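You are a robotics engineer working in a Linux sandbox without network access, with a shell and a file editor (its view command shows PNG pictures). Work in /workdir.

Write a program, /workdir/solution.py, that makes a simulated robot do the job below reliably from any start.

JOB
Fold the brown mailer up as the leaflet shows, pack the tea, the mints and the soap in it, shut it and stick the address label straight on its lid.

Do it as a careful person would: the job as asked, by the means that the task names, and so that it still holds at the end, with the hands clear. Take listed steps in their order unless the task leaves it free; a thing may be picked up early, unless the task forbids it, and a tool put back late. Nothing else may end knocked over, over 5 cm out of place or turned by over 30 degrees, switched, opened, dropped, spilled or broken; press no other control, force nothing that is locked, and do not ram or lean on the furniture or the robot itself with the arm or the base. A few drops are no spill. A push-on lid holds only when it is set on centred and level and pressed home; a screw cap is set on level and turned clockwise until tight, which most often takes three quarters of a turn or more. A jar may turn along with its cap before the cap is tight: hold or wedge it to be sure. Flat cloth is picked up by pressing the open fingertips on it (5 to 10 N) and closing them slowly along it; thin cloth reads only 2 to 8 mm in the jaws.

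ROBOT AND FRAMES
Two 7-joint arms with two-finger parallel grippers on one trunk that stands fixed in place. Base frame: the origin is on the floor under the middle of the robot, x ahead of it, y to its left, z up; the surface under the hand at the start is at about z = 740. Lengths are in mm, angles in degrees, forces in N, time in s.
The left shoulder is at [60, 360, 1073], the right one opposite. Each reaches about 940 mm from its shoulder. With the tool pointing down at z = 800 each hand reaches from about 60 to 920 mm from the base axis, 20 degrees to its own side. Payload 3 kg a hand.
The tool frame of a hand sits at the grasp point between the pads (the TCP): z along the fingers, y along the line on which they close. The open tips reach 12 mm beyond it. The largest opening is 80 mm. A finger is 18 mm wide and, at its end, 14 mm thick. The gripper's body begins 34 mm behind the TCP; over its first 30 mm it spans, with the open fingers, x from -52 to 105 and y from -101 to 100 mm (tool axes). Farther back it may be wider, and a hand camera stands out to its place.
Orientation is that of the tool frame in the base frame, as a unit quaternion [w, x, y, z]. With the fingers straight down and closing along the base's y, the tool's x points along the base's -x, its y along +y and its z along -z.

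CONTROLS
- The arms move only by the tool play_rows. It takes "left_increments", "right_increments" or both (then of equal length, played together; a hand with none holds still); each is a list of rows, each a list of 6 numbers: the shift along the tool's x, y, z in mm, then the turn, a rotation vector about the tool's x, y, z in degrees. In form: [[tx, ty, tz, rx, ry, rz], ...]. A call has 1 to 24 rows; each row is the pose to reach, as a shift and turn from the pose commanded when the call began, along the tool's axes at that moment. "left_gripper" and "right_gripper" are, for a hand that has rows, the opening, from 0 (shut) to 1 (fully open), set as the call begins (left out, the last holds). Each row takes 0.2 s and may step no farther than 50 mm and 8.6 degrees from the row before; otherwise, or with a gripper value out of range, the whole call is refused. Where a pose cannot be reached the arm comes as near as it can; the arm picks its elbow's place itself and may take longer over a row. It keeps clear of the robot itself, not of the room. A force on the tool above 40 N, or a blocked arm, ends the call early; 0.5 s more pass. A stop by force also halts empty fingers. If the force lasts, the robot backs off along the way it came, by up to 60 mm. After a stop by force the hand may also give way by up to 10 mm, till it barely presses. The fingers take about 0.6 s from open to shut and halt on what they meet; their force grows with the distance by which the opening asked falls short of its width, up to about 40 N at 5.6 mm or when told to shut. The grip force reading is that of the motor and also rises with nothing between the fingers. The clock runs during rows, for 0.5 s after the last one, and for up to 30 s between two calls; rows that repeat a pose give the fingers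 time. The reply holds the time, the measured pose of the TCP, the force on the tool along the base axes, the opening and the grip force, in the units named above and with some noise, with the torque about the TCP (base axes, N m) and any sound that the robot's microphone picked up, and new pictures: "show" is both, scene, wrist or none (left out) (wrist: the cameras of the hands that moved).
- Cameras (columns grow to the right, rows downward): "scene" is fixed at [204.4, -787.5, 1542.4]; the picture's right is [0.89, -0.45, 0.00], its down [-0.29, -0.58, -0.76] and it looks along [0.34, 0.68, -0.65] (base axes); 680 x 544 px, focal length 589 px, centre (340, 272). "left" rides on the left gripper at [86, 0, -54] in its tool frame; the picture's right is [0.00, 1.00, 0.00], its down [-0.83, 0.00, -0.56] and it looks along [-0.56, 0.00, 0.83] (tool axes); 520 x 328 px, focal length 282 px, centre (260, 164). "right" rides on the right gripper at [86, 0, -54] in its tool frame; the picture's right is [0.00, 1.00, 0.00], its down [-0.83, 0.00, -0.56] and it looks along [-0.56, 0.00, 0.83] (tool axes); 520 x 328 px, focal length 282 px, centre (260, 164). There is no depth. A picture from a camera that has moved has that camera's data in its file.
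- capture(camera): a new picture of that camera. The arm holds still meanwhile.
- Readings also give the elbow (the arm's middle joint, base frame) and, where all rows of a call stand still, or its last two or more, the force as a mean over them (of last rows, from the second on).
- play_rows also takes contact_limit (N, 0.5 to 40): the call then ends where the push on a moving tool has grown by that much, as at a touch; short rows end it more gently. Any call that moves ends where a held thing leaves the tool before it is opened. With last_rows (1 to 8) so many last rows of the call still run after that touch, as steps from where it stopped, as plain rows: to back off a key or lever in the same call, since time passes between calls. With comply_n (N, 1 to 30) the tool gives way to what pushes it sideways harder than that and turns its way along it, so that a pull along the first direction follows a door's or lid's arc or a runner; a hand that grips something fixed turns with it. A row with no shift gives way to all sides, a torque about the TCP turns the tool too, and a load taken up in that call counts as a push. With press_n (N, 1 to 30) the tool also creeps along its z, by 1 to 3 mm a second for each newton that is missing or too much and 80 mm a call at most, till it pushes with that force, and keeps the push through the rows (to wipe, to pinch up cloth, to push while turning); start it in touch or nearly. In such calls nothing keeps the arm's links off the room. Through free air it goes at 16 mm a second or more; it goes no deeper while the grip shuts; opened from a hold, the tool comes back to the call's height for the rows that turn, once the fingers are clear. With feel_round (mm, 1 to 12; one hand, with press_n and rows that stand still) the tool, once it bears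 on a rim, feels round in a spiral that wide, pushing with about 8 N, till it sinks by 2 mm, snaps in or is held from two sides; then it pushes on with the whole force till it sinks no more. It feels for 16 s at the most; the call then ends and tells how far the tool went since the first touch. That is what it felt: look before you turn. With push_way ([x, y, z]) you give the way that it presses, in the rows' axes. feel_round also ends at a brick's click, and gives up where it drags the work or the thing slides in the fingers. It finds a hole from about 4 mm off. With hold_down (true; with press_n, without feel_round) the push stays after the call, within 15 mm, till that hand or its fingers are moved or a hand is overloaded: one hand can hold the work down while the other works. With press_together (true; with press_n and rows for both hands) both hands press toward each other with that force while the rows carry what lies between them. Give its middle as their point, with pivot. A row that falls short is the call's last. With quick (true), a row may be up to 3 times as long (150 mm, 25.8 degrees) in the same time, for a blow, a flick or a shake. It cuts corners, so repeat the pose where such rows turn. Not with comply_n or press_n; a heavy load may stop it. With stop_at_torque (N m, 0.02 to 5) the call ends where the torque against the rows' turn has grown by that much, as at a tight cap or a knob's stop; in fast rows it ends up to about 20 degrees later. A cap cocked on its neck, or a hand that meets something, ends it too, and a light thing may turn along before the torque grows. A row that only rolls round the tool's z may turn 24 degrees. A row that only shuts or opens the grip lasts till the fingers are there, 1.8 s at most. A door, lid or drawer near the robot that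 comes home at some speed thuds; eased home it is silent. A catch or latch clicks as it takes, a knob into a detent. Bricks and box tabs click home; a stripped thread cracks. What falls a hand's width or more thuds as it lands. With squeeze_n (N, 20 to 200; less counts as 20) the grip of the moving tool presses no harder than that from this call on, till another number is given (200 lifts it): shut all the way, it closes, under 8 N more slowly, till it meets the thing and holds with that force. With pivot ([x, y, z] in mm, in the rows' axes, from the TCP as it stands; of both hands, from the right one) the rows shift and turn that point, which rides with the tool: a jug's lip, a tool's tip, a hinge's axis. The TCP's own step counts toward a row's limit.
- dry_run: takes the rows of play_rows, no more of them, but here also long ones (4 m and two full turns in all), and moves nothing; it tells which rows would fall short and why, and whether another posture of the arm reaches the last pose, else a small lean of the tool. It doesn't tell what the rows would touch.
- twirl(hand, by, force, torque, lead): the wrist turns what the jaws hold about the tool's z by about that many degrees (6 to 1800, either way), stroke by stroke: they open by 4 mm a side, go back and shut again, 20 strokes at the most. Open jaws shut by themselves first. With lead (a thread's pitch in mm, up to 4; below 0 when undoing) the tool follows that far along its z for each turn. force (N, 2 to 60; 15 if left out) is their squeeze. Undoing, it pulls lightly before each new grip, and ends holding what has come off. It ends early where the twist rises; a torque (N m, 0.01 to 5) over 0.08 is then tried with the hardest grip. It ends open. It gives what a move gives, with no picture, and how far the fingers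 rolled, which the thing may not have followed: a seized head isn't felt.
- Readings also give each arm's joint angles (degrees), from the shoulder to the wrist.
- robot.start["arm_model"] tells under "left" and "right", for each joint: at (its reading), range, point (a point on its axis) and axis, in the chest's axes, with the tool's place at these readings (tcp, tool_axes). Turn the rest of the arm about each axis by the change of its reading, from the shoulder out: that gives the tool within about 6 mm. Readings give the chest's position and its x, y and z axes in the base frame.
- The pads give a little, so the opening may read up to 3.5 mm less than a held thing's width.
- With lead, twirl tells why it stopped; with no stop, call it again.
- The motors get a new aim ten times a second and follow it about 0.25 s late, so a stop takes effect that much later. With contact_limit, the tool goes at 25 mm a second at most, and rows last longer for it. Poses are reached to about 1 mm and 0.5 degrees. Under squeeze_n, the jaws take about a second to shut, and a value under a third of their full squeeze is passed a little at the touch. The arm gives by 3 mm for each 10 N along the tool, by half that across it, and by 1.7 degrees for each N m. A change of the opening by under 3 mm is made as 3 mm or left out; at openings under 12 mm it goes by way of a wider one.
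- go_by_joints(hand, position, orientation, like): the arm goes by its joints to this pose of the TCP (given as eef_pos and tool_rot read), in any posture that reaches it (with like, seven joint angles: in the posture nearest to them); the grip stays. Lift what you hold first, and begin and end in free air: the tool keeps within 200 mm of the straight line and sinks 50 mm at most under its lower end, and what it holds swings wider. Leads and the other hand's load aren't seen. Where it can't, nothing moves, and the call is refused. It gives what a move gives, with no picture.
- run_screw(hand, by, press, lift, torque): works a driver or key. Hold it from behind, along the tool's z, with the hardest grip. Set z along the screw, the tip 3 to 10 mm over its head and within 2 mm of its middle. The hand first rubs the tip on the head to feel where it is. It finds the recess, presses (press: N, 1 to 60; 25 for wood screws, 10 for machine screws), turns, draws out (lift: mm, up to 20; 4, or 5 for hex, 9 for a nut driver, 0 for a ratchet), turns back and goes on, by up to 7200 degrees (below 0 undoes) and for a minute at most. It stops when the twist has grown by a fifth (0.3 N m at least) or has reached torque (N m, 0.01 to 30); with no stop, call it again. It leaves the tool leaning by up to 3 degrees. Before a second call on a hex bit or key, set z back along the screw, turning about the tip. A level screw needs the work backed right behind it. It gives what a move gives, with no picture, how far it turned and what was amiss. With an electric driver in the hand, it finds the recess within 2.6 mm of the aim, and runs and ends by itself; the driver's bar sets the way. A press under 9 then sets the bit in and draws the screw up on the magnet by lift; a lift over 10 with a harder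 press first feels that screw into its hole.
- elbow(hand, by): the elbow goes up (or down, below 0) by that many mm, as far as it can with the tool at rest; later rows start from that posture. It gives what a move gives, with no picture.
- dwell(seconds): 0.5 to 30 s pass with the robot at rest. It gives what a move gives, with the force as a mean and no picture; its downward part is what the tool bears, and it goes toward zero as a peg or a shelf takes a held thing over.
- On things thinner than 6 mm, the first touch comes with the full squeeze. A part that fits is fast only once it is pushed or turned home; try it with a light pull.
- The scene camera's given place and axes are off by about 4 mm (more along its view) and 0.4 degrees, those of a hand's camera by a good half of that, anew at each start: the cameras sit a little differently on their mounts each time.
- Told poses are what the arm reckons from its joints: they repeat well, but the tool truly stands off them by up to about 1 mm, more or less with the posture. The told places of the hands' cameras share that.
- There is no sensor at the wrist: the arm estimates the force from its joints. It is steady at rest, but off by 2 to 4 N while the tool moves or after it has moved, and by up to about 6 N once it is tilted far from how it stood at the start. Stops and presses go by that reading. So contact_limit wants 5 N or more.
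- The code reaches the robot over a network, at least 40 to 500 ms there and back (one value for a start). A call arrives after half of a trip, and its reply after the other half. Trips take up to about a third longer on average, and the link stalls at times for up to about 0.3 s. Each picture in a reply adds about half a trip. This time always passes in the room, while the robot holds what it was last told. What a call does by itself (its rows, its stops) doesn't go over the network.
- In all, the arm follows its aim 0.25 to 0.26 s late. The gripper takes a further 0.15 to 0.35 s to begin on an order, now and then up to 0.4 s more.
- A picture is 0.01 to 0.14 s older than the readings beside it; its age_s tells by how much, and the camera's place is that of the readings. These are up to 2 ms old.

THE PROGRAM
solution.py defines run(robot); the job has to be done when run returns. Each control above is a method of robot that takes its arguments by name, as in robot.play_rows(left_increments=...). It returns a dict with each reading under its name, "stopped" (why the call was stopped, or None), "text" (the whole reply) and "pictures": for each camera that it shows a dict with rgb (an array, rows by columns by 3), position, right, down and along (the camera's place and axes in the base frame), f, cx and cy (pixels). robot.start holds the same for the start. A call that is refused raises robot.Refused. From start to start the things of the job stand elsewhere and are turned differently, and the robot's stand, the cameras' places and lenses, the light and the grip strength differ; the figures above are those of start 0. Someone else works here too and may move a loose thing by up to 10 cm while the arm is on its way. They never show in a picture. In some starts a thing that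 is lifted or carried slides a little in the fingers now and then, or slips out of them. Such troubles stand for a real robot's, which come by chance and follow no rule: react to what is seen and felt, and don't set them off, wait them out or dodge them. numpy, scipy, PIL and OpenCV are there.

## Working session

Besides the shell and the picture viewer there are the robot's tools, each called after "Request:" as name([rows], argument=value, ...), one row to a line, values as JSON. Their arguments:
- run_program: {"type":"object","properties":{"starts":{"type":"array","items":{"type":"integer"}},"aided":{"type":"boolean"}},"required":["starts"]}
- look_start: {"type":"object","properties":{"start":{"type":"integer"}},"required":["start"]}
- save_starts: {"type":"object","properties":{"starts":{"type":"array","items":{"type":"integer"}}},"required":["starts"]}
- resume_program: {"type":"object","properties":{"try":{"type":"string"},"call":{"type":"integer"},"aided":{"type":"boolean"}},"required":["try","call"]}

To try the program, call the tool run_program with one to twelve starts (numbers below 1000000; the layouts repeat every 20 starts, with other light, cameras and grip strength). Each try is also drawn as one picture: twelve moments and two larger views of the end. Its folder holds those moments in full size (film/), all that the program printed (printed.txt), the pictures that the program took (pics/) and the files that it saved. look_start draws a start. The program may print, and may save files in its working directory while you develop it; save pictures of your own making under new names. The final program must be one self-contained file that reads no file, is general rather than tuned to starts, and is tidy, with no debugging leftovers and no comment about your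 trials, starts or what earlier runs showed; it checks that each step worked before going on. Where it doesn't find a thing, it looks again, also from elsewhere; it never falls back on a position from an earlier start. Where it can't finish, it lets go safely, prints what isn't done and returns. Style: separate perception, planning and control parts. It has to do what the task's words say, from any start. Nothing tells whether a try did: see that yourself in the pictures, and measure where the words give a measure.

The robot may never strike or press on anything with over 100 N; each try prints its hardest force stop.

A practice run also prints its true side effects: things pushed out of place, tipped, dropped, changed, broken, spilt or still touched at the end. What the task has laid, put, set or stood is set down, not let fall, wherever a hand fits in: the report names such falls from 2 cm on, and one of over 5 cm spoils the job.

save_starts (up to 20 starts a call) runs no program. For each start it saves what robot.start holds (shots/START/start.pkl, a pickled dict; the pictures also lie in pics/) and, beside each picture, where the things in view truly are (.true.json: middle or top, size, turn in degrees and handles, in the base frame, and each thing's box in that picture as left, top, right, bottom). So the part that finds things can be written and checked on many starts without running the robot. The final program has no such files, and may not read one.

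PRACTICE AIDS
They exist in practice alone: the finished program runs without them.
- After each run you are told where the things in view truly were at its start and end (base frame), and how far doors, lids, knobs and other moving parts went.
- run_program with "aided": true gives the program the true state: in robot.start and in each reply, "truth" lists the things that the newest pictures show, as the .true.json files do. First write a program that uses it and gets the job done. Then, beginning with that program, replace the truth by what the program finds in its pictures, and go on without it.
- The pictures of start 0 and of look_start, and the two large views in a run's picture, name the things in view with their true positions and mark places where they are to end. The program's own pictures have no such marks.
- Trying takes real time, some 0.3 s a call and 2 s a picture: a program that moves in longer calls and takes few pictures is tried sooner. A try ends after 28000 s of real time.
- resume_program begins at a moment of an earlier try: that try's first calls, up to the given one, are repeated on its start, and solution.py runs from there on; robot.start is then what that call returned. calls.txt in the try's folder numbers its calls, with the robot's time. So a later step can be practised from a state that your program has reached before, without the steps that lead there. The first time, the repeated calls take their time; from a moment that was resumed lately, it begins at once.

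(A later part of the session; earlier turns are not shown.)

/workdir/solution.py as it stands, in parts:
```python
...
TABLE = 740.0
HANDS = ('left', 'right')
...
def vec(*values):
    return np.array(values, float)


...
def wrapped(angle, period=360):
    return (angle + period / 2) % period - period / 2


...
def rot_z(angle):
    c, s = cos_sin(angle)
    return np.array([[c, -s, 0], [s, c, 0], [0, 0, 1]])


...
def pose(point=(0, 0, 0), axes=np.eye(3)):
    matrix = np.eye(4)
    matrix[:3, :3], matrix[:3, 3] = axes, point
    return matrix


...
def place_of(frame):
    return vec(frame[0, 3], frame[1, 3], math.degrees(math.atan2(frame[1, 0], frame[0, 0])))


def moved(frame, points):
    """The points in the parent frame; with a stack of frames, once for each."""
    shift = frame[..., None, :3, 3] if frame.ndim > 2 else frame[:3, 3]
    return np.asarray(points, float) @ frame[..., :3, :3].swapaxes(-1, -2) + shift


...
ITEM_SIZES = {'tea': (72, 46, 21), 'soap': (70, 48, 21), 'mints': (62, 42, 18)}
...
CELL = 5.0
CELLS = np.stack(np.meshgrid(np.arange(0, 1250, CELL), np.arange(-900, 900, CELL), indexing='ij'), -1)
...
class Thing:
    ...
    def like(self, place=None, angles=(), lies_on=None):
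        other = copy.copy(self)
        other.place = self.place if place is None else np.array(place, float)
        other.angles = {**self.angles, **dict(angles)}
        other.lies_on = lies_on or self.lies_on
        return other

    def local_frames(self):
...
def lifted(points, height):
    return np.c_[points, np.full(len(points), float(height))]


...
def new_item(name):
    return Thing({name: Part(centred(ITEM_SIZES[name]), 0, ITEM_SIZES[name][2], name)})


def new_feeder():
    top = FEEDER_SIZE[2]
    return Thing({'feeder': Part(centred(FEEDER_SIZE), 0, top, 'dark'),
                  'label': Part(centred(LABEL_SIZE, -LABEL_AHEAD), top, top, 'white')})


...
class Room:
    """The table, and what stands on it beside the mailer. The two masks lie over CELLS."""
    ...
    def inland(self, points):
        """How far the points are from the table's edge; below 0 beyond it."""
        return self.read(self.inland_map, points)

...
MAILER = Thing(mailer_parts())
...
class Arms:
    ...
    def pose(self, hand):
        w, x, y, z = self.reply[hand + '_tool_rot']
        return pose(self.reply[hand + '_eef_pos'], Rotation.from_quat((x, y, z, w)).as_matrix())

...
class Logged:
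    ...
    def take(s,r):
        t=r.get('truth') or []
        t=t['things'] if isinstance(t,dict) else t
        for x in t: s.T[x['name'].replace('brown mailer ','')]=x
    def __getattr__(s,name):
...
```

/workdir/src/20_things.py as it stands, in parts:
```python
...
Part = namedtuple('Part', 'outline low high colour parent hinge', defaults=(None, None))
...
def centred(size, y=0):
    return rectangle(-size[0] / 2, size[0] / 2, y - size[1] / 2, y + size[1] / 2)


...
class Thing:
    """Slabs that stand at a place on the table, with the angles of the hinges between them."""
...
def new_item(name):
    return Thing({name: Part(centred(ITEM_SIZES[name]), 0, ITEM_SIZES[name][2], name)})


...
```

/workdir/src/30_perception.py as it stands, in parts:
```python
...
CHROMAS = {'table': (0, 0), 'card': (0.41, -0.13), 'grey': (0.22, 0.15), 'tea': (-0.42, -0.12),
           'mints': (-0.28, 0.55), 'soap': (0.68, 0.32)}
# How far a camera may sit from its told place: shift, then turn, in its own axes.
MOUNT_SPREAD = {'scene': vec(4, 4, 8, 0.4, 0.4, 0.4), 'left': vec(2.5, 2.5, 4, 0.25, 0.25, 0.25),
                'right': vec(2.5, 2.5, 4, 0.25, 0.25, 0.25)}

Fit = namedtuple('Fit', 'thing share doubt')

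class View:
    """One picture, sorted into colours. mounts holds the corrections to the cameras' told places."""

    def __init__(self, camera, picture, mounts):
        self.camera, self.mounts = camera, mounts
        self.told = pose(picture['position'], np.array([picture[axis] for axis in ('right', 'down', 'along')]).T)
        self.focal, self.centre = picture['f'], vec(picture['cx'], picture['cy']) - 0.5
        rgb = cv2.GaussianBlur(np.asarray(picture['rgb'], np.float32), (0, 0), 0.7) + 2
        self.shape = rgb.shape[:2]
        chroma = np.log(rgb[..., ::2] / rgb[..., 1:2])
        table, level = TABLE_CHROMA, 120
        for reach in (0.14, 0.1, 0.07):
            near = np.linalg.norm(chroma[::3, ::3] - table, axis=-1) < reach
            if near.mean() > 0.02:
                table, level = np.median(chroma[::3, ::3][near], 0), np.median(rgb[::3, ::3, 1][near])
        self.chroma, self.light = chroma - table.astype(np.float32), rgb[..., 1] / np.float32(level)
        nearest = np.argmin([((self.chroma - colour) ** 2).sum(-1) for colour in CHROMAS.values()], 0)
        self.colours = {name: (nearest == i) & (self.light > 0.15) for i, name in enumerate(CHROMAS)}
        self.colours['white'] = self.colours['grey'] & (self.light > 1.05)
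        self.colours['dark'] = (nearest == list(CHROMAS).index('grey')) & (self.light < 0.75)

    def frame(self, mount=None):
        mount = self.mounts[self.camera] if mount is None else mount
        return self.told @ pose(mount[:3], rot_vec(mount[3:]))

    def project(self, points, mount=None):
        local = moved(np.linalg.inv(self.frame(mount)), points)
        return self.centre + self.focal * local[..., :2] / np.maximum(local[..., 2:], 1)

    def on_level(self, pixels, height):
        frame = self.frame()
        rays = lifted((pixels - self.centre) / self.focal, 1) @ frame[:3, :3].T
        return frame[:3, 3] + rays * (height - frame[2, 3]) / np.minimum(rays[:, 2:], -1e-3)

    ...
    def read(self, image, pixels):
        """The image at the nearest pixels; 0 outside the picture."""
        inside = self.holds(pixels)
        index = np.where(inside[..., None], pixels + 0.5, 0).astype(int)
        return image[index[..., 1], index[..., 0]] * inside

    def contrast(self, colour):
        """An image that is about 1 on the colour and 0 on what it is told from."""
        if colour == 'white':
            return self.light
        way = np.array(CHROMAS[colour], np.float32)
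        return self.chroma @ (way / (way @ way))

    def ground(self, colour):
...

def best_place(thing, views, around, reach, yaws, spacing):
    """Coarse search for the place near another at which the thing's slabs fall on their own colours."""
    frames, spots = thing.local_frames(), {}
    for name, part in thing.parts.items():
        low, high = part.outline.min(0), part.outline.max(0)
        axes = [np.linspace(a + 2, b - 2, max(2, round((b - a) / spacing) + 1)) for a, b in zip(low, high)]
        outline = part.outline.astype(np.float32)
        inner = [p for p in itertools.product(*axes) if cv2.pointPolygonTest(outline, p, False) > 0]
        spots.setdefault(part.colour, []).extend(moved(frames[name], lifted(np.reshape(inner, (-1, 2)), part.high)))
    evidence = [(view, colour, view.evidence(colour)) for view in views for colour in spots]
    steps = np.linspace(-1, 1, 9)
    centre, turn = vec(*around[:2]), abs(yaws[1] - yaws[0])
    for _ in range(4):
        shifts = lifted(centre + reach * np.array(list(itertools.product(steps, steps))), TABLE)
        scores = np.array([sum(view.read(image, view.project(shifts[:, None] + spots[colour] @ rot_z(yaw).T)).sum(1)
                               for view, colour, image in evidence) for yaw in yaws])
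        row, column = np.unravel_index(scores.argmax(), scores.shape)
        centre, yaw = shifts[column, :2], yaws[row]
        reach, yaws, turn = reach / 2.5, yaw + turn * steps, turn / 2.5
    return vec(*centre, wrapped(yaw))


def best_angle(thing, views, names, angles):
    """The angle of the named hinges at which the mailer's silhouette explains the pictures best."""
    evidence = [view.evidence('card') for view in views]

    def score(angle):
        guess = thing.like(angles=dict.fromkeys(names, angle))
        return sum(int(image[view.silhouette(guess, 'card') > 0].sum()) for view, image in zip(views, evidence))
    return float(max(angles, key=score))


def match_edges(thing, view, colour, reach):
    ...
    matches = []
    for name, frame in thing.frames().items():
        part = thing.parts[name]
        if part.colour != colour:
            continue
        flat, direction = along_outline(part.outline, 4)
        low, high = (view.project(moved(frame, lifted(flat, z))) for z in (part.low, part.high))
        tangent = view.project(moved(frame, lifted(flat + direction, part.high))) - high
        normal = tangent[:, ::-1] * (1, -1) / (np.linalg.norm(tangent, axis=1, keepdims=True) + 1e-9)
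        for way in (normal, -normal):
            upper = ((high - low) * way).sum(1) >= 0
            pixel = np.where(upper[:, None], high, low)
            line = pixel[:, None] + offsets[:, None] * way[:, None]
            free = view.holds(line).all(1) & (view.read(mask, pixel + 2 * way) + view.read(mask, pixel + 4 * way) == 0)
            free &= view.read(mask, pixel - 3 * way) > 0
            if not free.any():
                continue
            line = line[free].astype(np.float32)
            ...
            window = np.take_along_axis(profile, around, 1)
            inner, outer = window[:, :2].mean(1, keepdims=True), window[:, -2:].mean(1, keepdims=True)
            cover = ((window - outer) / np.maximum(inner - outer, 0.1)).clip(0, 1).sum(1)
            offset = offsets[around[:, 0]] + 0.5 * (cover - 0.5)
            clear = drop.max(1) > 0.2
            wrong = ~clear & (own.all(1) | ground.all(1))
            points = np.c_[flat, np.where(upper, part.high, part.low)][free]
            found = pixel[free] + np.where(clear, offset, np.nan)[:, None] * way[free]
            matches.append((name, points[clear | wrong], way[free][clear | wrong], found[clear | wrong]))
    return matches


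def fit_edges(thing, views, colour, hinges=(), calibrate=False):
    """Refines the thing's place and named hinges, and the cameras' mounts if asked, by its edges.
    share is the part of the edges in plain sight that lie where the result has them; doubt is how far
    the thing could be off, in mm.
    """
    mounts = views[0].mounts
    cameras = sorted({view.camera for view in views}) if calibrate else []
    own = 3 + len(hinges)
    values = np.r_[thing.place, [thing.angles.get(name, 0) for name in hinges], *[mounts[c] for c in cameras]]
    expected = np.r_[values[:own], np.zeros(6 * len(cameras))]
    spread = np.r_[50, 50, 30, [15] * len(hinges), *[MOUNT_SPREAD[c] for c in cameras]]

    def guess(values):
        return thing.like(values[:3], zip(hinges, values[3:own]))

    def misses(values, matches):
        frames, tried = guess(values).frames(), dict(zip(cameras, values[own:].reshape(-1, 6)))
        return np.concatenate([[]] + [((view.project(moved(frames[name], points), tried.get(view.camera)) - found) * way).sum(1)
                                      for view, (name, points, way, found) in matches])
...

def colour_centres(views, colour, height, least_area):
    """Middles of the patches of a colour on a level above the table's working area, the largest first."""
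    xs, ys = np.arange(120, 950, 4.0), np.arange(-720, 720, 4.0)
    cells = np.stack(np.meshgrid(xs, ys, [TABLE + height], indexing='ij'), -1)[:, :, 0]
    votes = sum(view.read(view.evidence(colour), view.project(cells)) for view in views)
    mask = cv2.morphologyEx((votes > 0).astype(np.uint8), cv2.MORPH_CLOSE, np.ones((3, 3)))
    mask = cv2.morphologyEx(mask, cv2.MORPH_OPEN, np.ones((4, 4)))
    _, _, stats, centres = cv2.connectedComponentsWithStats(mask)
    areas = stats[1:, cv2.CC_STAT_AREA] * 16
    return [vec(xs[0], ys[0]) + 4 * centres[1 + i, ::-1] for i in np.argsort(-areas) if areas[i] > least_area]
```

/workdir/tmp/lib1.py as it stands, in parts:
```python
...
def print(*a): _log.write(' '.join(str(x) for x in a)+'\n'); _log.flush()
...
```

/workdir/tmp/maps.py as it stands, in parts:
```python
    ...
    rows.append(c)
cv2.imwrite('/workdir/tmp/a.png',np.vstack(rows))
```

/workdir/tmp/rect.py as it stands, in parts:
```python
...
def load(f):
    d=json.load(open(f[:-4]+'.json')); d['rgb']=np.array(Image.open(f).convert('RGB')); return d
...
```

```bash
cd /workdir && python - <<'P'
import re
s=open('src/30_perception.py').read()
s=s.replace('''MOUNT_SPREAD = {'scene': vec(4, 4, 8, 0.4, 0.4, 0.4), 'left': vec(2.5, 2.5, 4, 0.25, 0.25, 0.25),
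                'right': vec(2.5, 2.5, 4, 0.25, 0.25, 0.25)}
''','''MOUNT_SPREAD = vec(2.5, 2.5, 4, 0.25, 0.25, 0.25)
# The share of a hand camera's rows, from the top, that never shows its own fingers.
FINGER_FREE = 0.73
''')
s=s.replace("*[MOUNT_SPREAD[c] for c in cameras]]","np.tile(MOUNT_SPREAD, len(cameras))]")
s=s.replace('''        self.colours['white'] = self.colours['grey'] & (self.light > 1.05)
        self.colours['dark'] = (nearest == list(CHROMAS).index('grey')) & (self.light < 0.75)
''','''        grey = nearest == list(CHROMAS).index('grey')
        grey[int(FINGER_FREE * len(grey)):] = False
        self.colours.update(grey=grey & (self.light > 0.75), dark=grey & (self.light < 0.75), white=grey & (self.light > 1.05))

    def confine(self, room):
        """Drops the card's colour where it shows the floor or the leaflet's drawings."""
        points = self.on_level(lifted(np.indices(self.shape)[::-1].reshape(2, -1).T, 0)[:, :2], TABLE)
        self.colours['card'] &= ((room.inland(points) > -5) & (room.read(room.leaflet_map, points) > 0)).reshape(self.shape)
        return self
''').replace("lifted(np.indices(self.shape)[::-1].reshape(2, -1).T, 0)[:, :2]","np.indices(self.shape)[::-1].reshape(2, -1).T")
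a=s.index('def best_place'); b=s.index('def best_angle')
s=s[:a]+'''def best_place(thing, views, around, yaws):
    """Coarse search for the place at which the thing's slabs, with their middle near a point, fall on their own colours."""
    frames, spots = thing.local_frames(), {}
    spacing = math.sqrt(sum(cv2.contourArea(part.outline.astype(np.float32)) for part in thing.parts.values()) / 250)
    for name, part in thing.parts.items():
        axes = [np.arange(low + (high - low) % spacing / 2, high, spacing) for low, high in zip(part.outline.min(0), part.outline.max(0))]
        inner = [p for p in itertools.product(*axes) if cv2.pointPolygonTest(part.outline.astype(np.float32), p, False) > 0]
        heights = np.resize((part.high, part.low), len(inner))
        spots.setdefault(part.colour, []).extend(moved(frames[name], np.c_[np.reshape(inner, (-1, 2)), heights]))
    middle = np.vstack(list(spots.values())).mean(0) * (1, 1, 0)
    evidence = [(view, spots[colour] - middle, view.evidence(colour)) for view in views for colour in spots]
    steps = np.linspace(-1, 1, 9)
    centre, reach, turn = around[:2], 3.5 * spacing, yaws[1] - yaws[0]
    for _ in range(3):
        shifts = lifted(centre + reach * np.array(list(itertools.product(steps, steps))), TABLE)
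        scores = np.array([sum(view.read(image, view.project(shifts[:, None] + points @ rot_z(yaw).T)).sum(1)
                               for view, points, image in evidence) for yaw in yaws])
        row, column = np.unravel_index(scores.argmax(), scores.shape)
        centre, yaw = shifts[column, :2], yaws[row]
        reach, yaws, turn = reach / 2.5, yaw + turn * steps, turn / 2.5
    return vec(*centre - (rot_z(yaw) @ middle)[:2], wrapped(yaw))


'''+s[b:]
a=s.index('def colour_centres')
s=s[:a]+'''def from_above_map(views, images, height):
    """The sum of the views' images, laid over CELLS on a level above the table."""
    points = lifted(CELLS.reshape(-1, 2), TABLE + height)
    return sum(view.read(image, view.project(points)).astype(int) for view, image in zip(views, images)).reshape(CELLS.shape[:2])


def patches(mask, least_area):
    """The cells of each solid patch in a mask over CELLS, the largest first."""
    mask = cv2.morphologyEx(mask.astype(np.uint8), cv2.MORPH_CLOSE, np.ones((3, 3)))
    count, labels, stats, _ = cv2.connectedComponentsWithStats(cv2.morphologyEx(mask, cv2.MORPH_OPEN, np.ones((3, 3))))
    areas = stats[:, cv2.CC_STAT_AREA] * CELL ** 2
    return [labels == i for i in sorted(range(1, count), key=lambda i: -areas[i]) if areas[i] > least_area]


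def hull_of(masks):
    hull = np.zeros(CELLS.shape[:2], np.uint8)
    if masks:
        cv2.fillConvexPoly(hull, cv2.convexHull(np.argwhere(np.any(masks, 0))[:, ::-1].astype(np.int32)), 1)
    return hull > 0


def read_room(views):
    """The table is what shows its colour; the leaflet is the largest pale patch that hides it from every view."""
    bare, pale = (from_above_map(views, [view.colours[colour] for view in views], 0) > 0 for colour in ('table', 'grey'))
    table = hull_of(patches(bare, 10000))
    return Room(table, hull_of(patches(pale & table & ~bare, 10000)[:1]))


def trusted(fit):
    return fit is not None and fit.share > 0.6 and fit.doubt < 2


def search(thing, views, colour, room, yaws=np.arange(-180, 180, 10)):
    """Looks for the thing all over the table; gives the best fit, or None."""
    frames = thing.local_frames()
    height = np.mean([moved(frames[name], (*part.outline.mean(0), part.high))[2]
                      for name, part in thing.parts.items() if part.colour == colour])
    votes = from_above_map(views, [view.evidence(colour) for view in views], height)
    fits = [fit_edges(thing.like(best_place(thing, views, CELLS[patch].mean(0), yaws)), views, colour)
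            for patch in patches((votes > 0) & (room.inland_map > -30) & (room.leaflet_map > 20), 800)[:2]]
    return max(fits, key=lambda fit: fit.share, default=None)
'''
open('src/30_perception.py','w').write(s)
P
cat > tmp/caps.py <<'P'
import sys,glob,pickle,time; sys.path+=['/workdir','/workdir/tmp']
from solution import *
np.set_printoptions(precision=1,suppress=True,linewidth=200)
def caps(run):
    d=glob.glob(f'/workdir/runs/{run}*')[0]; f=open(d+'/caps.pkl','rb'); out=[]
    F=[p for p in sorted(glob.glob(d+'/pics/*.png'),key=lambda f:int(f.split('/')[-1].split('_')[0])) if not p.split('/')[-1].startswith('000')]
    while True:
        try: out.append(list(pickle.load(f)))
        except EOFError: break
    F=F[-len(out):]
    for o,p in zip(out,F):
        assert p.endswith(o[1]+'.png'),(p,o[:2])
        o[2]['rgb']=cv2.imread(p)[...,::-1].copy(); o[3]={t['name'].replace('brown mailer ',''):t for t in o[3] or []}
    return out
def tplace(t): return vec(*t['centre'][:2],t['yaw'])
def overlay(view,rgb,things,scale=2):
    im=cv2.resize(rgb[...,::-1],None,fx=scale,fy=scale,interpolation=cv2.INTER_CUBIC)
    for th in things:
        for n,F in th.frames().items():
            p=th.parts[n]
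            for z in {p.high}|({p.low} if p.high-p.low>5 else set()):
                q=(view.project(moved(F,lifted(p.outline,z)))+.5)*scale-.5
                cv2.polylines(im,[np.round(q.clip(-5000,5000)*16).astype(np.int32)],True,(0,0,255),1,cv2.LINE_AA,4)
    return im
P
cat > tmp/p1.py <<'P'
from caps import *
out=[]
for run in sys.argv[1:]:
    C=[c for c in caps(run) if c[1]!='scene'][:10]; T={}
    for c in C: T.update(c[3])
    mounts={h:np.zeros(6) for h in HANDS}; t=time.time()
    V=[View(c[1],c[2],mounts) for i,c in enumerate(C) if i not in(5,9)]
    R=read_room(V); [v.confine(R) for v in V]; print('room',time.time()-t)
    f=search(MAILER,V,'card',R); print(run,'mailer',f.thing.place-tplace(T['brown mailer']),f.share,f.doubt,time.time()-t)
    f=fit_edges(f.thing,V,'card',calibrate=True); print('  cal',f.thing.place,tplace(T['brown mailer']),f.share,f.doubt,{k:v.round(2).tolist() for k,v in mounts.items()},time.time()-t)
    for v in V: g=fit_edges(f.thing,[v],'card'); print('     ',v.camera,g.thing.place-f.thing.place,round(g.share,2),round(g.doubt,2))
    for n in ITEM_SIZES:
        g=search(new_item(n),V,n,R,np.arange(-90,90,10)); print(' ',n,g and (g.thing.place,tplace(T[n]),round(g.share,2),round(g.doubt,2)),time.time()-t)
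    g=search(new_feeder(),V,'white',R); print('  label',g and (place_of(g.thing.frame@pose((0,-42,0))),tplace(T['address label']),g.share,g.doubt),time.time()-t)
    im=np.dstack([(R.inland_map>0)*120,(R.leaflet_map<0)*200,from_above_map(V,[v.evidence('card') for v in V],3).clip(0,1)*200]).astype(np.uint8); out.append(im[::-1,::-1])
cv2.imwrite('/workdir/tmp/a.png',cv2.resize(np.hstack(out),None,fx=1.5,fy=1.5))
P
./build && cd tmp && python p1.py 063_start8 063_start2
```

```text
room 0.422896146774292
063_start8 mailer [ 0.2 -3.1 -0.1] 0.7898578563196312 0.24400803896818732 2.798647880554199
  cal [ 438.8  132.5 -172.9] [ 438.  134. -173.] 0.9950134253931723 0.24160103915049594 {'left': [0.94, 1.52, 3.06, 0.21, 0.06, 0.01], 'right': [0.21, 0.35, -1.75, -0.18, -0.26, 0.14]} 3.64420223236084
      left [ 0.4 -0.3 -0. ] 1.0 0.5
      right [-0.1  0.6 -0. ] 1.0 0.67
      left [-0.1 -0.3  0. ] 0.99 0.61
      left [-0.2  0.2  0. ] 1.0 0.42
      left [ 0.1  0.4 -0. ] 0.99 0.34
      right [-0.4 -0.3  0.2] 1.0 0.77
      right [-0.2 -0.   0.1] 0.99 0.66
      right [ 0.  -0.4 -0. ] 0.99 0.48
  tea (array([474.8, 411. ,  13.1]), array([ 473.,  412., -166.]), np.float64(0.67), np.float64(0.77)) 4.754891633987427
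  soap (array([373.1, 313.4, -35.4]), array([373., 314., -35.]), np.float64(1.0), np.float64(0.54)) 5.1862592697143555
  mints (array([323.9, 459.5, -18.8]), array([323., 460., -17.]), np.float64(0.43), np.float64(1.39)) 5.605750322341919
  label (array([ 363.6, -315.5,  -54.1]), array([ 363., -315.,  -54.]), np.float64(0.9672897196261683), np.float64(0.7745559608729491)) 6.805225372314453
room 0.3713340759277344
063_start2 mailer [-0.6 -1.4  0.4] 0.7102935974531305 0.23514873446338788 2.842151641845703
  cal [358.3 -54.3 -97.9] [358. -54. -98.] 0.9982554082344731 0.20973261774490767 {'left': [-2.74, -1.13, 3.72, -0.01, -0.24, 0.15], 'right': [-1.85, -0.7, -0.6, -0.13, 0.04, 0.22]} 3.69594669342041
      left [ 0.1 -0.7  0. ] 1.0 0.54
      right [ 0.1  0.4 -0. ] 1.0 0.48
      left [-0.  -0.1  0.1] 1.0 0.73
      left [ 0.3 -0.1  0. ] 1.0 0.53
      left [-0.1  0.  -0.1] 1.0 0.34
      right [-0.3 -0.1  0. ] 1.0 0.55
      right [ 0.3  0.1 -0. ] 1.0 0.47
      right [-0.2 -0.4  0.1] 0.99 0.44
  tea (array([475.3, 349.3, -45.4]), array([476., 350., 134.]), np.float64(0.74), np.float64(0.74)) 4.817947626113892
  soap (array([320. , 244.8,  66.5]), array([ 320.,  245., -113.]), np.float64(1.0), np.float64(0.57)) 5.24311089515686
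  mints (array([363.3, 424.4, -15. ]), array([364., 424., -14.]), np.float64(0.61), np.float64(0.93)) 5.673442363739014
  label (array([ 428.1, -394.8,  -99.1]), array([ 428., -394.,  -99.]), np.float64(0.9678899082568807), np.float64(0.6831773318518003)) 6.283258676528931
```

```bash
cd /workdir/tmp && cat > p2.py <<'P'
from caps import *
rows=[]
for run in sys.argv[1:]:
    C=[c for c in caps(run) if c[1]!='scene'][:10]; T={}
    for c in C: T.update(c[3])
    mounts={h:np.zeros(6) for h in HANDS}
    C=[c for i,c in enumerate(C) if i not in(5,9)]; V=[View(c[1],c[2],mounts) for c in C]
    R=read_room(V); [v.confine(R) for v in V]
    f=fit_edges(MAILER.like(tplace(T['brown mailer'])),V,'card',calibrate=True)
    row=[];row2=[]
    for n in('tea','mints'):
        it=new_item(n).like(tplace(T[n]))
        for k in(0,2,3):
            v=V[k]; p=v.project(vec(*it.place[:2],750)[None])[0].astype(int).clip(40,(479,287)); S=3
            im=overlay(v,C[k][2]['rgb'],[it],S); row.append(im[(p[1]-40)*S:(p[1]+40)*S,(p[0]-40)*S:(p[0]+40)*S])
            m=np.dstack([v.colours[n]*255,v.colours['table']*120,v.colours['grey']*200]).astype(np.uint8); m=cv2.resize(m,None,fx=S,fy=S,interpolation=0); row2.append(m[(p[1]-40)*S:(p[1]+40)*S,(p[0]-40)*S:(p[0]+40)*S])
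    rows+=[np.hstack(row),np.hstack(row2)]
cv2.imwrite('a.png',np.vstack(rows))
P
python p2.py 063_start8 063_start2
```

```text
(no output)
```

View /workdir/tmp/a.png

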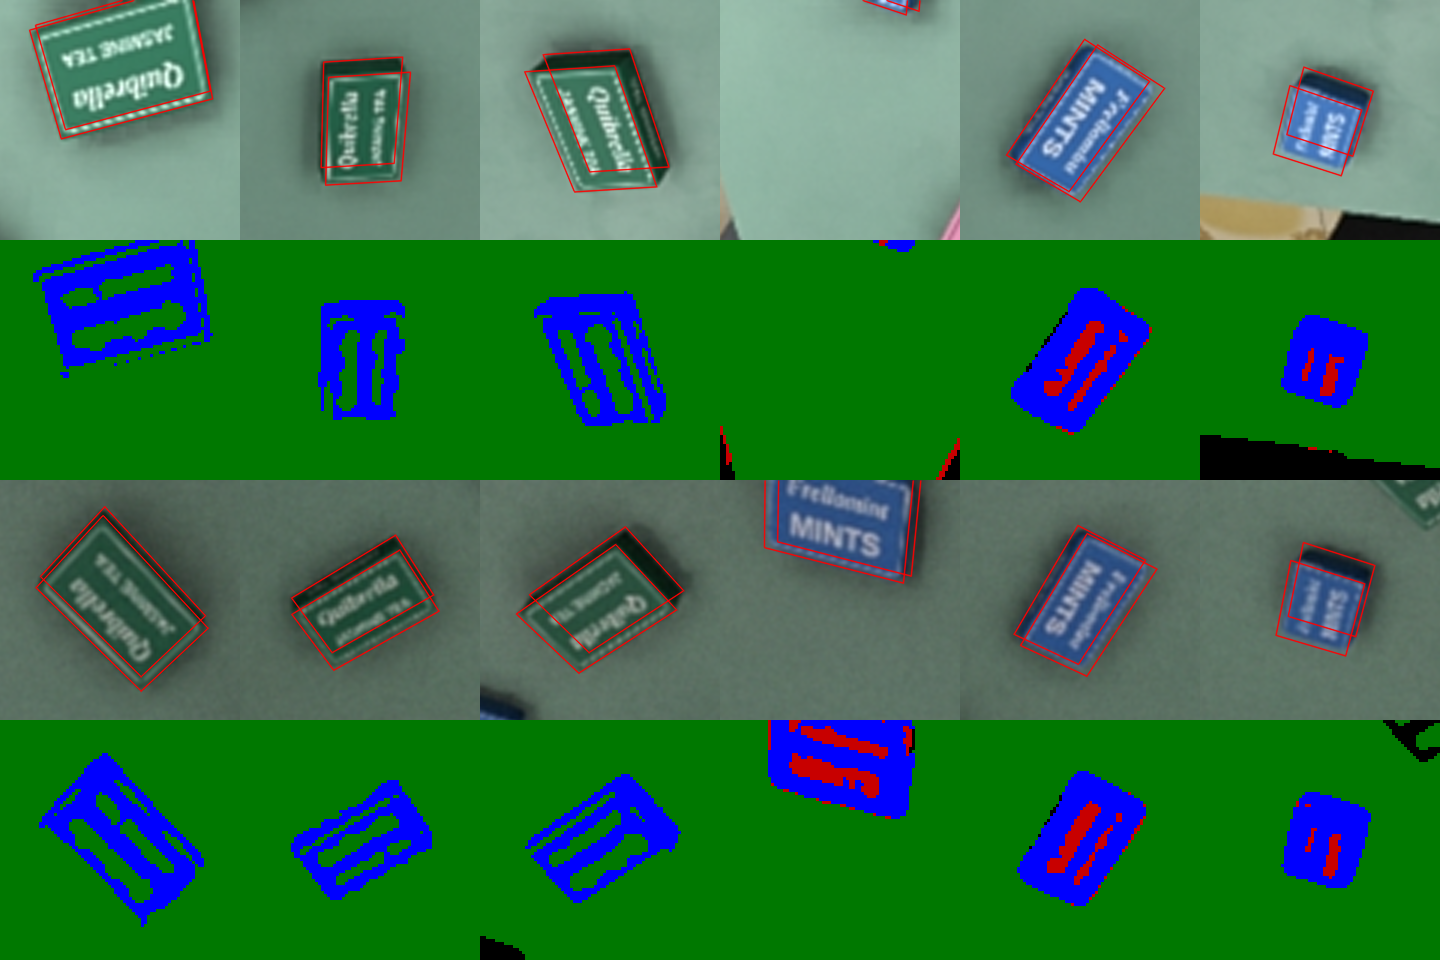

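```bash
cd /workdir && python - <<'P'
s=open('src/30_perception.py').read()
s=s.replace('''
    def confine(self, room):''','''        for name in ITEM_SIZES:
            self.colours[name] = filled(self.colours[name])
            self.colours['table'] &= ~self.colours[name]

    def confine(self, room):''')
s=s.replace('''class View:''','''def filled(mask):
    """Each patch of the mask made convex, so that print leaves no holes in it."""
    solid = cv2.morphologyEx(mask.astype(np.uint8), cv2.MORPH_OPEN, np.ones((2, 2)), anchor=(0, 0))
    outlines = cv2.findContours(cv2.morphologyEx(solid, cv2.MORPH_CLOSE, np.ones((5, 5))), cv2.RETR_EXTERNAL, cv2.CHAIN_APPROX_SIMPLE)[0]
    for outline in outlines:
        cv2.fillConvexPoly(solid, cv2.convexHull(outline), 1)
    return solid > 0


class View:''').replace("solid = cv2.morphologyEx(mask.astype(np.uint8), cv2.MORPH_OPEN, np.ones((2, 2)), anchor=(0, 0))","solid = cv2.medianBlur(mask.astype(np.uint8), 3)")
s=s.replace('''        if colour == 'white':
            return self.light
''','''        if colour == 'white':
            return self.light
        if colour in ITEM_SIZES:
            return self.colours[colour].astype(np.float32)
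''')
s=s.replace('''self.colours['dark']
        return self.colours['table']
''','''self.colours['dark']
        return self.colours['table'] | (self.colours['card'] & (colour in ITEM_SIZES))
''')
s=s.replace('''        normal = tangent[:, ::-1] * (1, -1) / (np.linalg.norm(tangent, axis=1, keepdims=True) + 1e-9)
''','''        zoom = max(1, FIT_DISTANCE / np.linalg.norm(moved(frame, (*flat.mean(0), part.high)) - view.told[:3, 3]))
        normal = zoom * tangent[:, ::-1] * (1, -1) / (np.linalg.norm(tangent, axis=1, keepdims=True) + 1e-9)
''')
s=s.replace("matches.append((name, points[clear | wrong], way[free][clear | wrong], found[clear | wrong]))","matches.append((name, points[clear | wrong], way[free][clear | wrong] / zoom ** 2, found[clear | wrong]))")
s=s.replace('''FINGER_FREE = 0.73
''','''FINGER_FREE = 0.73
# Edges are measured in pixels as they would be from this distance, however near the camera is.
FIT_DISTANCE = 450
''')
open('src/30_perception.py','w').write(s)
s=open('src/20_things.py').read()
s=s.replace('''    return Thing({name: Part(centred(ITEM_SIZES[name]), 0, ITEM_SIZES[name][2], name)})''','''    """Its slab is the coloured part, within the pale rim."""
    return Thing({name: Part(centred(vec(*ITEM_SIZES[name]) - 2), 0, ITEM_SIZES[name][2], name)})''')
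open('src/20_things.py','w').write(s)
P
./build && cd tmp && python p1.py 063_start8 063_start2 | grep -v "^      "
```

```text
room 0.38341832160949707
063_start8 mailer [ 0.2 -3.1 -0.1] 0.7966231772831927 0.2504833453840072 2.9565958976745605
  cal [ 438.9  132.5 -172.9] [ 438.  134. -173.] 0.9950076804915514 0.24462881066975192 {'left': [1.02, 1.46, 3.01, 0.2, 0.06, 0.01], 'right': [0.13, 0.3, -1.8, -0.18, -0.26, 0.14]} 3.873626470565796
  tea (array([473.1, 410.3,  13.3]), array([ 473.,  412., -166.]), np.float64(0.9), np.float64(0.73)) 5.064844369888306
  soap (array([372.7, 313.7, -35.6]), array([373., 314., -35.]), np.float64(0.96), np.float64(0.61)) 5.512451410293579
  mints (array([323.1, 458.7, -17.8]), array([323., 460., -17.]), np.float64(0.87), np.float64(0.97)) 5.920395374298096
  label (array([ 363.6, -315.5,  -54.1]), array([ 363., -315.,  -54.]), np.float64(0.9672897196261683), np.float64(0.8221010131786675)) 7.158479690551758
room 0.3575856685638428
063_start2 mailer [-0.6 -1.4  0.4] 0.71030345800988 0.2362103335862415 2.98245906829834
  cal [358.3 -54.3 -97.9] [358. -54. -98.] 0.9986023759608665 0.21155254579674393 {'left': [-2.73, -1.15, 3.73, -0.01, -0.24, 0.15], 'right': [-1.81, -0.64, -0.58, -0.13, 0.04, 0.22]} 3.916330337524414
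  tea (array([475.3, 350. , -45.7]), array([476., 350., 134.]), np.float64(0.91), np.float64(0.68)) 5.103977918624878
  soap (array([319.6, 245.2,  66.3]), array([ 320.,  245., -113.]), np.float64(0.9), np.float64(0.75)) 5.546738862991333
  mints (array([363.1, 423. , -14.2]), array([364., 424., -14.]), np.float64(0.88), np.float64(0.81)) 5.949753046035767
  label (array([ 428. , -394.7,  -99.1]), array([ 428., -394.,  -99.]), np.float64(0.9678899082568807), np.float64(0.7379678298187408)) 6.566006898880005
```

View /workdir/tmp/a.png

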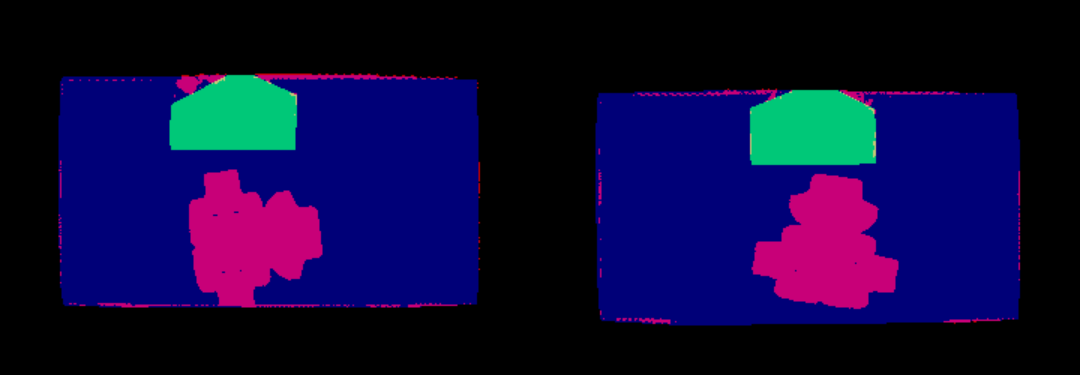

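```bash
cd /workdir && for r in 050 051 054 055 059 061 062; do echo "=== $r"; awk '/^def run/{p=1} p' runs/$r*/solution.py | cut -c1-260; done; ./lg 051 | cut -c1-200 | head -30
```

```text
=== 050
def run(robot):
    b=Bot(robot); f=frame(460.7,-40.4,-95.3)
    opF(b,f,1,99.9,57.6,-92,-90,'right front ear',(-52,-5))
    opF(b,f,-1,99.9,57.6,-92,-90,'left front ear',(52,-5))
    g=frame(430-61.5,0,-90); w='left'; h='right'; up=lambda P,z:(P[0]+V(0,0,z),P[1])
    T=[(0,0,0,0),(25,25,0,-5),(50,50,0,-10),(80,75,5,-12),(96,80,16,-12),(140,85,55,30),(176,88,88,65)]; lift=[earpin(g,-1,*t[1:]) for t in T]
    p,R=earpin(f,-1,0,0,0); RH=g.o(-90,45); H=touch(g,'bw',{},(0,98),RH,80,side=1)
    q=ready(b,{w:[(p+V(0,0,150),R),(p,R)]+lift[:5],h:[up(H,110),H]})
    goj(b,w,p+V(0,0,150),R,q[w]); b.play({w:[(p+V(0,0,40),R),(p,R)]},grip={w:30},step=20); b.grip(w,0,n=5,verbose=True)
    b.play({w:[lift[0]]},step=12,astep=3,verbose=True); b.look(tag='dragged')
    goj(b,h,*up(H,110),q[h]); holdon(b,h,H,22); print('holder',stat(b,g,h))
    for A in (range(1,16,2),range(18,51,4),range(54,97,3)):
        b.play({w:[earpin(g,-1,*tab(T,t)) for t in A]}); print(b.n,tab(T,A[-1]),earang(g,b.meas(w)),stat(b,g,w),stat(b,g,h)); b.look()
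    b.play({h:[(b.cmd[h][0]+V(10,0,15),RH),(b.cmd[h][0]+V(70,-60,90),RH)]},step=15); print(b.n,earang(g,b.meas(w)),stat(b,g,w)); home(b,h); b.look()
    for A in (range(100,141,4),range(144,177,4)):
        b.play({w:[earpin(g,-1,*tab(T,t),off=(0,-4)) for t in A]}); print(b.n,tab(T,A[-1]),earang(g,b.meas(w)),stat(b,g,w)); b.look()
=== 051
def run(robot):
    b=Bot(robot); g=frame(435.5-61.5,0,-90); w='left'; h='right'
    P=earpin(g,-1,88,88,65,off=(0,-4.5),u=38.7,v=52.1); b.play({w:[P]},step=2); b.look(tag='C')
    H=roofpose(g,h); start,sw,ro,pu=sidepath(g,-1)
    q=ready(b,{h:[up(H,90),H],w:[up(start,90),start]+sw+ro+pu})
    goj(b,h,*up(H,90),q[h]); b.play({h:[up(H,20),up(H,5)]},grip={h:36}); b.play({h:[up(H,-4)]},step=1.5); print(stat(b,g,h),stat(b,g,w)); b.look()
    b.grip(w,24); b.play({h:[b.cmd[h]]*8},press_n=24,hold_down=True,push_way=[float(v) for v in H[1].T@V(0,0,-1)]); print('holder',g.R.T@(b.meas(h)[0]-H[0]),stat(b,g,h)); b.sync(h)
    b.play({w:[back(b.cmd[w],60),(b.cmd[w][0]+V(60,70,110),b.cmd[w][1])]},step=30); b.look(tag='held')
    side(b,g,-1,q)
=== 054
def run(robot):
    b=Bot(robot); g=frame(435.5-61.5,1.5,-90); w='left'; h='right'
    for y in (-4,-8,-12,-16,0,8,0,-8,-14,0):
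        b.play({w:[strad(g,-1,b.last[w+'_grip_width'],y)]},astep=1.5,step=2); print(b.n,y,b.last[w+'_grip_width'],b.last[w+'_grip_force'],stat(b,g,w),'|',stat(b,g,h),short(b,w,'left outer wall','left wall top','left inner wall'))
    b.grip(w,26); b.look()
=== 055
def run(robot):
    b=Bot(robot); g=frame(435.5-61.5,2,-89.4); w='left'; h='right'
    b.grip(w,0); b.play({w:[strad(g,-1,11,9)]},grip={w:0},astep=2,step=3); b.grip(w,30); b.play({w:[back(b.cmd[w],70),up(back(b.cmd[w],90),60)]},step=20); b.look(w)
    home(b,w); home(b,h); b.look(tag='left done'); w,h=h,w
    H=ridge(g,-40); start,sw,ro,pu=sidepath(g,1)
    q=ready(b,{h:[up(H,90),H],w:[up(start,90),start]+sw+ro+pu})
    ridgeon(b,g,h,-40,q[h]); b.look(tag='held'); side(b,g,1,q); b.rel(w,V(20,0,70)); wing(b,g,1)
    home(b,w); home(b,h); b.look(tag='right done'); w,h=h,w
    H=ridge(g,40); p1,out,p2,p3=wingpath(g,-1)
    q=ready(b,{h:[up(H,90),H],w:[up(p1[0],170)]+p1+p2})
    ridgeon(b,g,h,40,q[h]); wing(b,g,-1,q); home(b,w); home(b,h); b.look(tag='wings done')
=== 059
def run(robot):
    b=Bot(robot); u=frame(470,70,180); w='left'
    P=lambda *a:tuckpin(u,0,*a); P2=[P(l,np.interp(l,[6,16,50],[88,72,38]),-3) for l in range(6,51,2)]; P3=[P(l,np.interp(l,[22,46],[46,42]),np.interp(l,[22,46],[0,-3])) for l in range(46,21,-4)]
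    for X in(P2,P3): b.play({w:X}); print(b.n,stat(b,u,w),'|',stat(b,u,OTHER[w])); b.look()
    b.grip(w,40); b.play({w:[back(b.cmd[w],45)]}); b.look(tag='prefolded')
    shut(b,u,'left',0)
=== 061
def run(robot):
    b=Bot(robot); L=frame(539,-387,-125); w='right'; t=35; P=lambda y,z:labpose(L,y,z,t)
    q=ready(b,{w:[P(-75,150),P(-60,77),P(-29,77),P(-10,150)]}); goj(b,w,*P(-75,150),q[w]); b.play({w:[P(-60,77)]},grip={w:30}); b.play({w:[P(-29,77)]},step=8); b.look(w,'scene'); print(lab(b))
    b.grip(w,0,n=5,verbose=True); b.look(w,'scene'); print(lab(b))
    b.play({w:[P(-26,90),P(-20,105)]},step=5,verbose=True); b.look(w,'scene'); print(lab(b))
    b.play({w:[P(-10,125),P(-10,170)]},step=5,verbose=True); b.look(w,'scene'); print(lab(b))
=== 062
def run(robot):
    b=Bot(robot); L=frame(451,97.5,0); w='right'; t=35; P=lambda y,z:labpose(L,y,z,t)
    lay=[P(42.5-math.sqrt((74.8-(49-d)/30)**2-d*d),66.5+d) for d in(49,44,38,32,26,20)]
    RH=L.o(90,-20); H=lambda y,z:(L.p(0,y,z)-RH@V(8.8,0,12.2),RH)
    q=ready(b,{w:[P(-14,210)]+lay,'left':[H(60,200),H(20,66)]})
    b.rel(w,V(0,0,50)); goj(b,w,*P(-14,210),q[w]); b.play({w:[P(-14,125)]}); b.look(w); print(lab(b))
    b.play({w:lay},step=4,verbose=True); b.look(w); print(lab(b))
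    goj(b,'left',*H(60,200),q['left']); b.play({'left':[H(20,90),H(20,72)]},grip={'left':25}); b.play({'left':[H(20,63)]},step=1.5,verbose=True); b.look(w,'left'); print(lab(b))
    b.grip(w,12,n=5,verbose=True); b.look(w); print(lab(b))
    p,R=b.cmd[w]
    for d in(4,8,14,25): b.play({w:[(p+V(0,-d,0),R)]},step=2,verbose=True); b.look(w); print(lab(b))
  LOOK 135 C ([433.0, 0.0, 803.0], -90.0, 87) {'bw': 87.5, 'fw': 86.1, 'lid': 0.2, }
   merit 9.6 {'right': [26.0, 4.0, 17.0, 130.0, -6.0, 43.0, -43.0], 'left': [7.0, -19.0, 12.0, 161.0, 6.0, 38.0, 13.0]}
err [0.2, 0.8, 4.1] F [3.1, 0.4, 6.9] err [0.7, 0.6, 3.3] F [1.1, -0.4, 10.6]
  LOOK 139  ([434.0, 0.0, 803.0], -90.0, 88) {'bw': 88.2, 'fw': 87.7, 'lid': 0.2, }
holder [ 0.2         2.81285445 -0.74024577] err [0.2, 2.8, 3.3] F [7.3, -0.6, 24.4]
  LOOK 143 held ([435.0, 0.0, 803.0], -90.0, 89) {'bw': 89.0, 'fw': 88.2, }
146 err [0.2, 0.5, 0.2] F [-0.8, 0.6, -0.7] | err [-0.2, 0.5, 0.0] F [7.3, 0.8, 24.6]
  LOOK 147  ([435.0, 0.0, 803.0], -90.0, 89) {'bw': 89.4, 'fw': 87.8, }
148 err [-0.4, 0.8, -0.2] F [-0.0, -0.1, 1.9] | err [-0.2, -0.2, 0.0] F [6.8, -1.3, 25.9]
  LOOK 149  ([435.0, 0.0, 803.0], -90.0, 89) {'bw': 89.0, 'fw': 88.1, }
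150 err [-0.8, 0.6, -0.2] F [-1.2, -1.7, 1.9] | err [-0.2, -0.1, -0.1] F [5.8, -0.6, 24.8]
  LOOK 151  ([435.0, 0.0, 803.0], -90.0, 89) {'bw': 89.0, 'fw': 88.1, 'lid': 0.2, }
152 err [0.1, 1.0, -0.1] F [0.8, 0.7, 2.7] | err [-0.5, -0.7, 0.1] F [6.4, -2.0, 23.7]
  LOOK 153  ([435.0, 0.0, 803.0], -90.0, 89) {'bw': 88.8, 'fw': 88.3, 'lid': 0.2, }
154 err [0.0, 1.9, 0.2] F [0.8, 2.6, 3.6] | err [-0.5, -0.8, 0.1] F [6.4, -2.2, 23.5]
  LOOK 155  ([435.0, 0.0, 803.0], -90.0, 89) {'bw': 88.7, 'fw': 88.4, 'lid': 0.2, }
157 34 32.9 3.2 err [-0.7, 0.7, 0.2] F [-0.3, -0.3, 3.1] | err [-0.5, -0.5, 0.0] F [6.2, -1.4, 23.3]
  LOOK 158  ([435.0, 0.0, 803.0], -90.0, 89) {'bw': 88.8, 'fw': 88.4, 'lid': 0.2, }
   TXT ['stopped in row 3 (left hand): the held thing left the tool; the commanded pose is now the measured one']
   #160 left p=[486.2  94.4 807. ] err=[0.6 0.7 0. ] rerr=[0.2 0.  0.3] F=[-2.6, -0.7, 2.1] w=22.6 g=3.5
```

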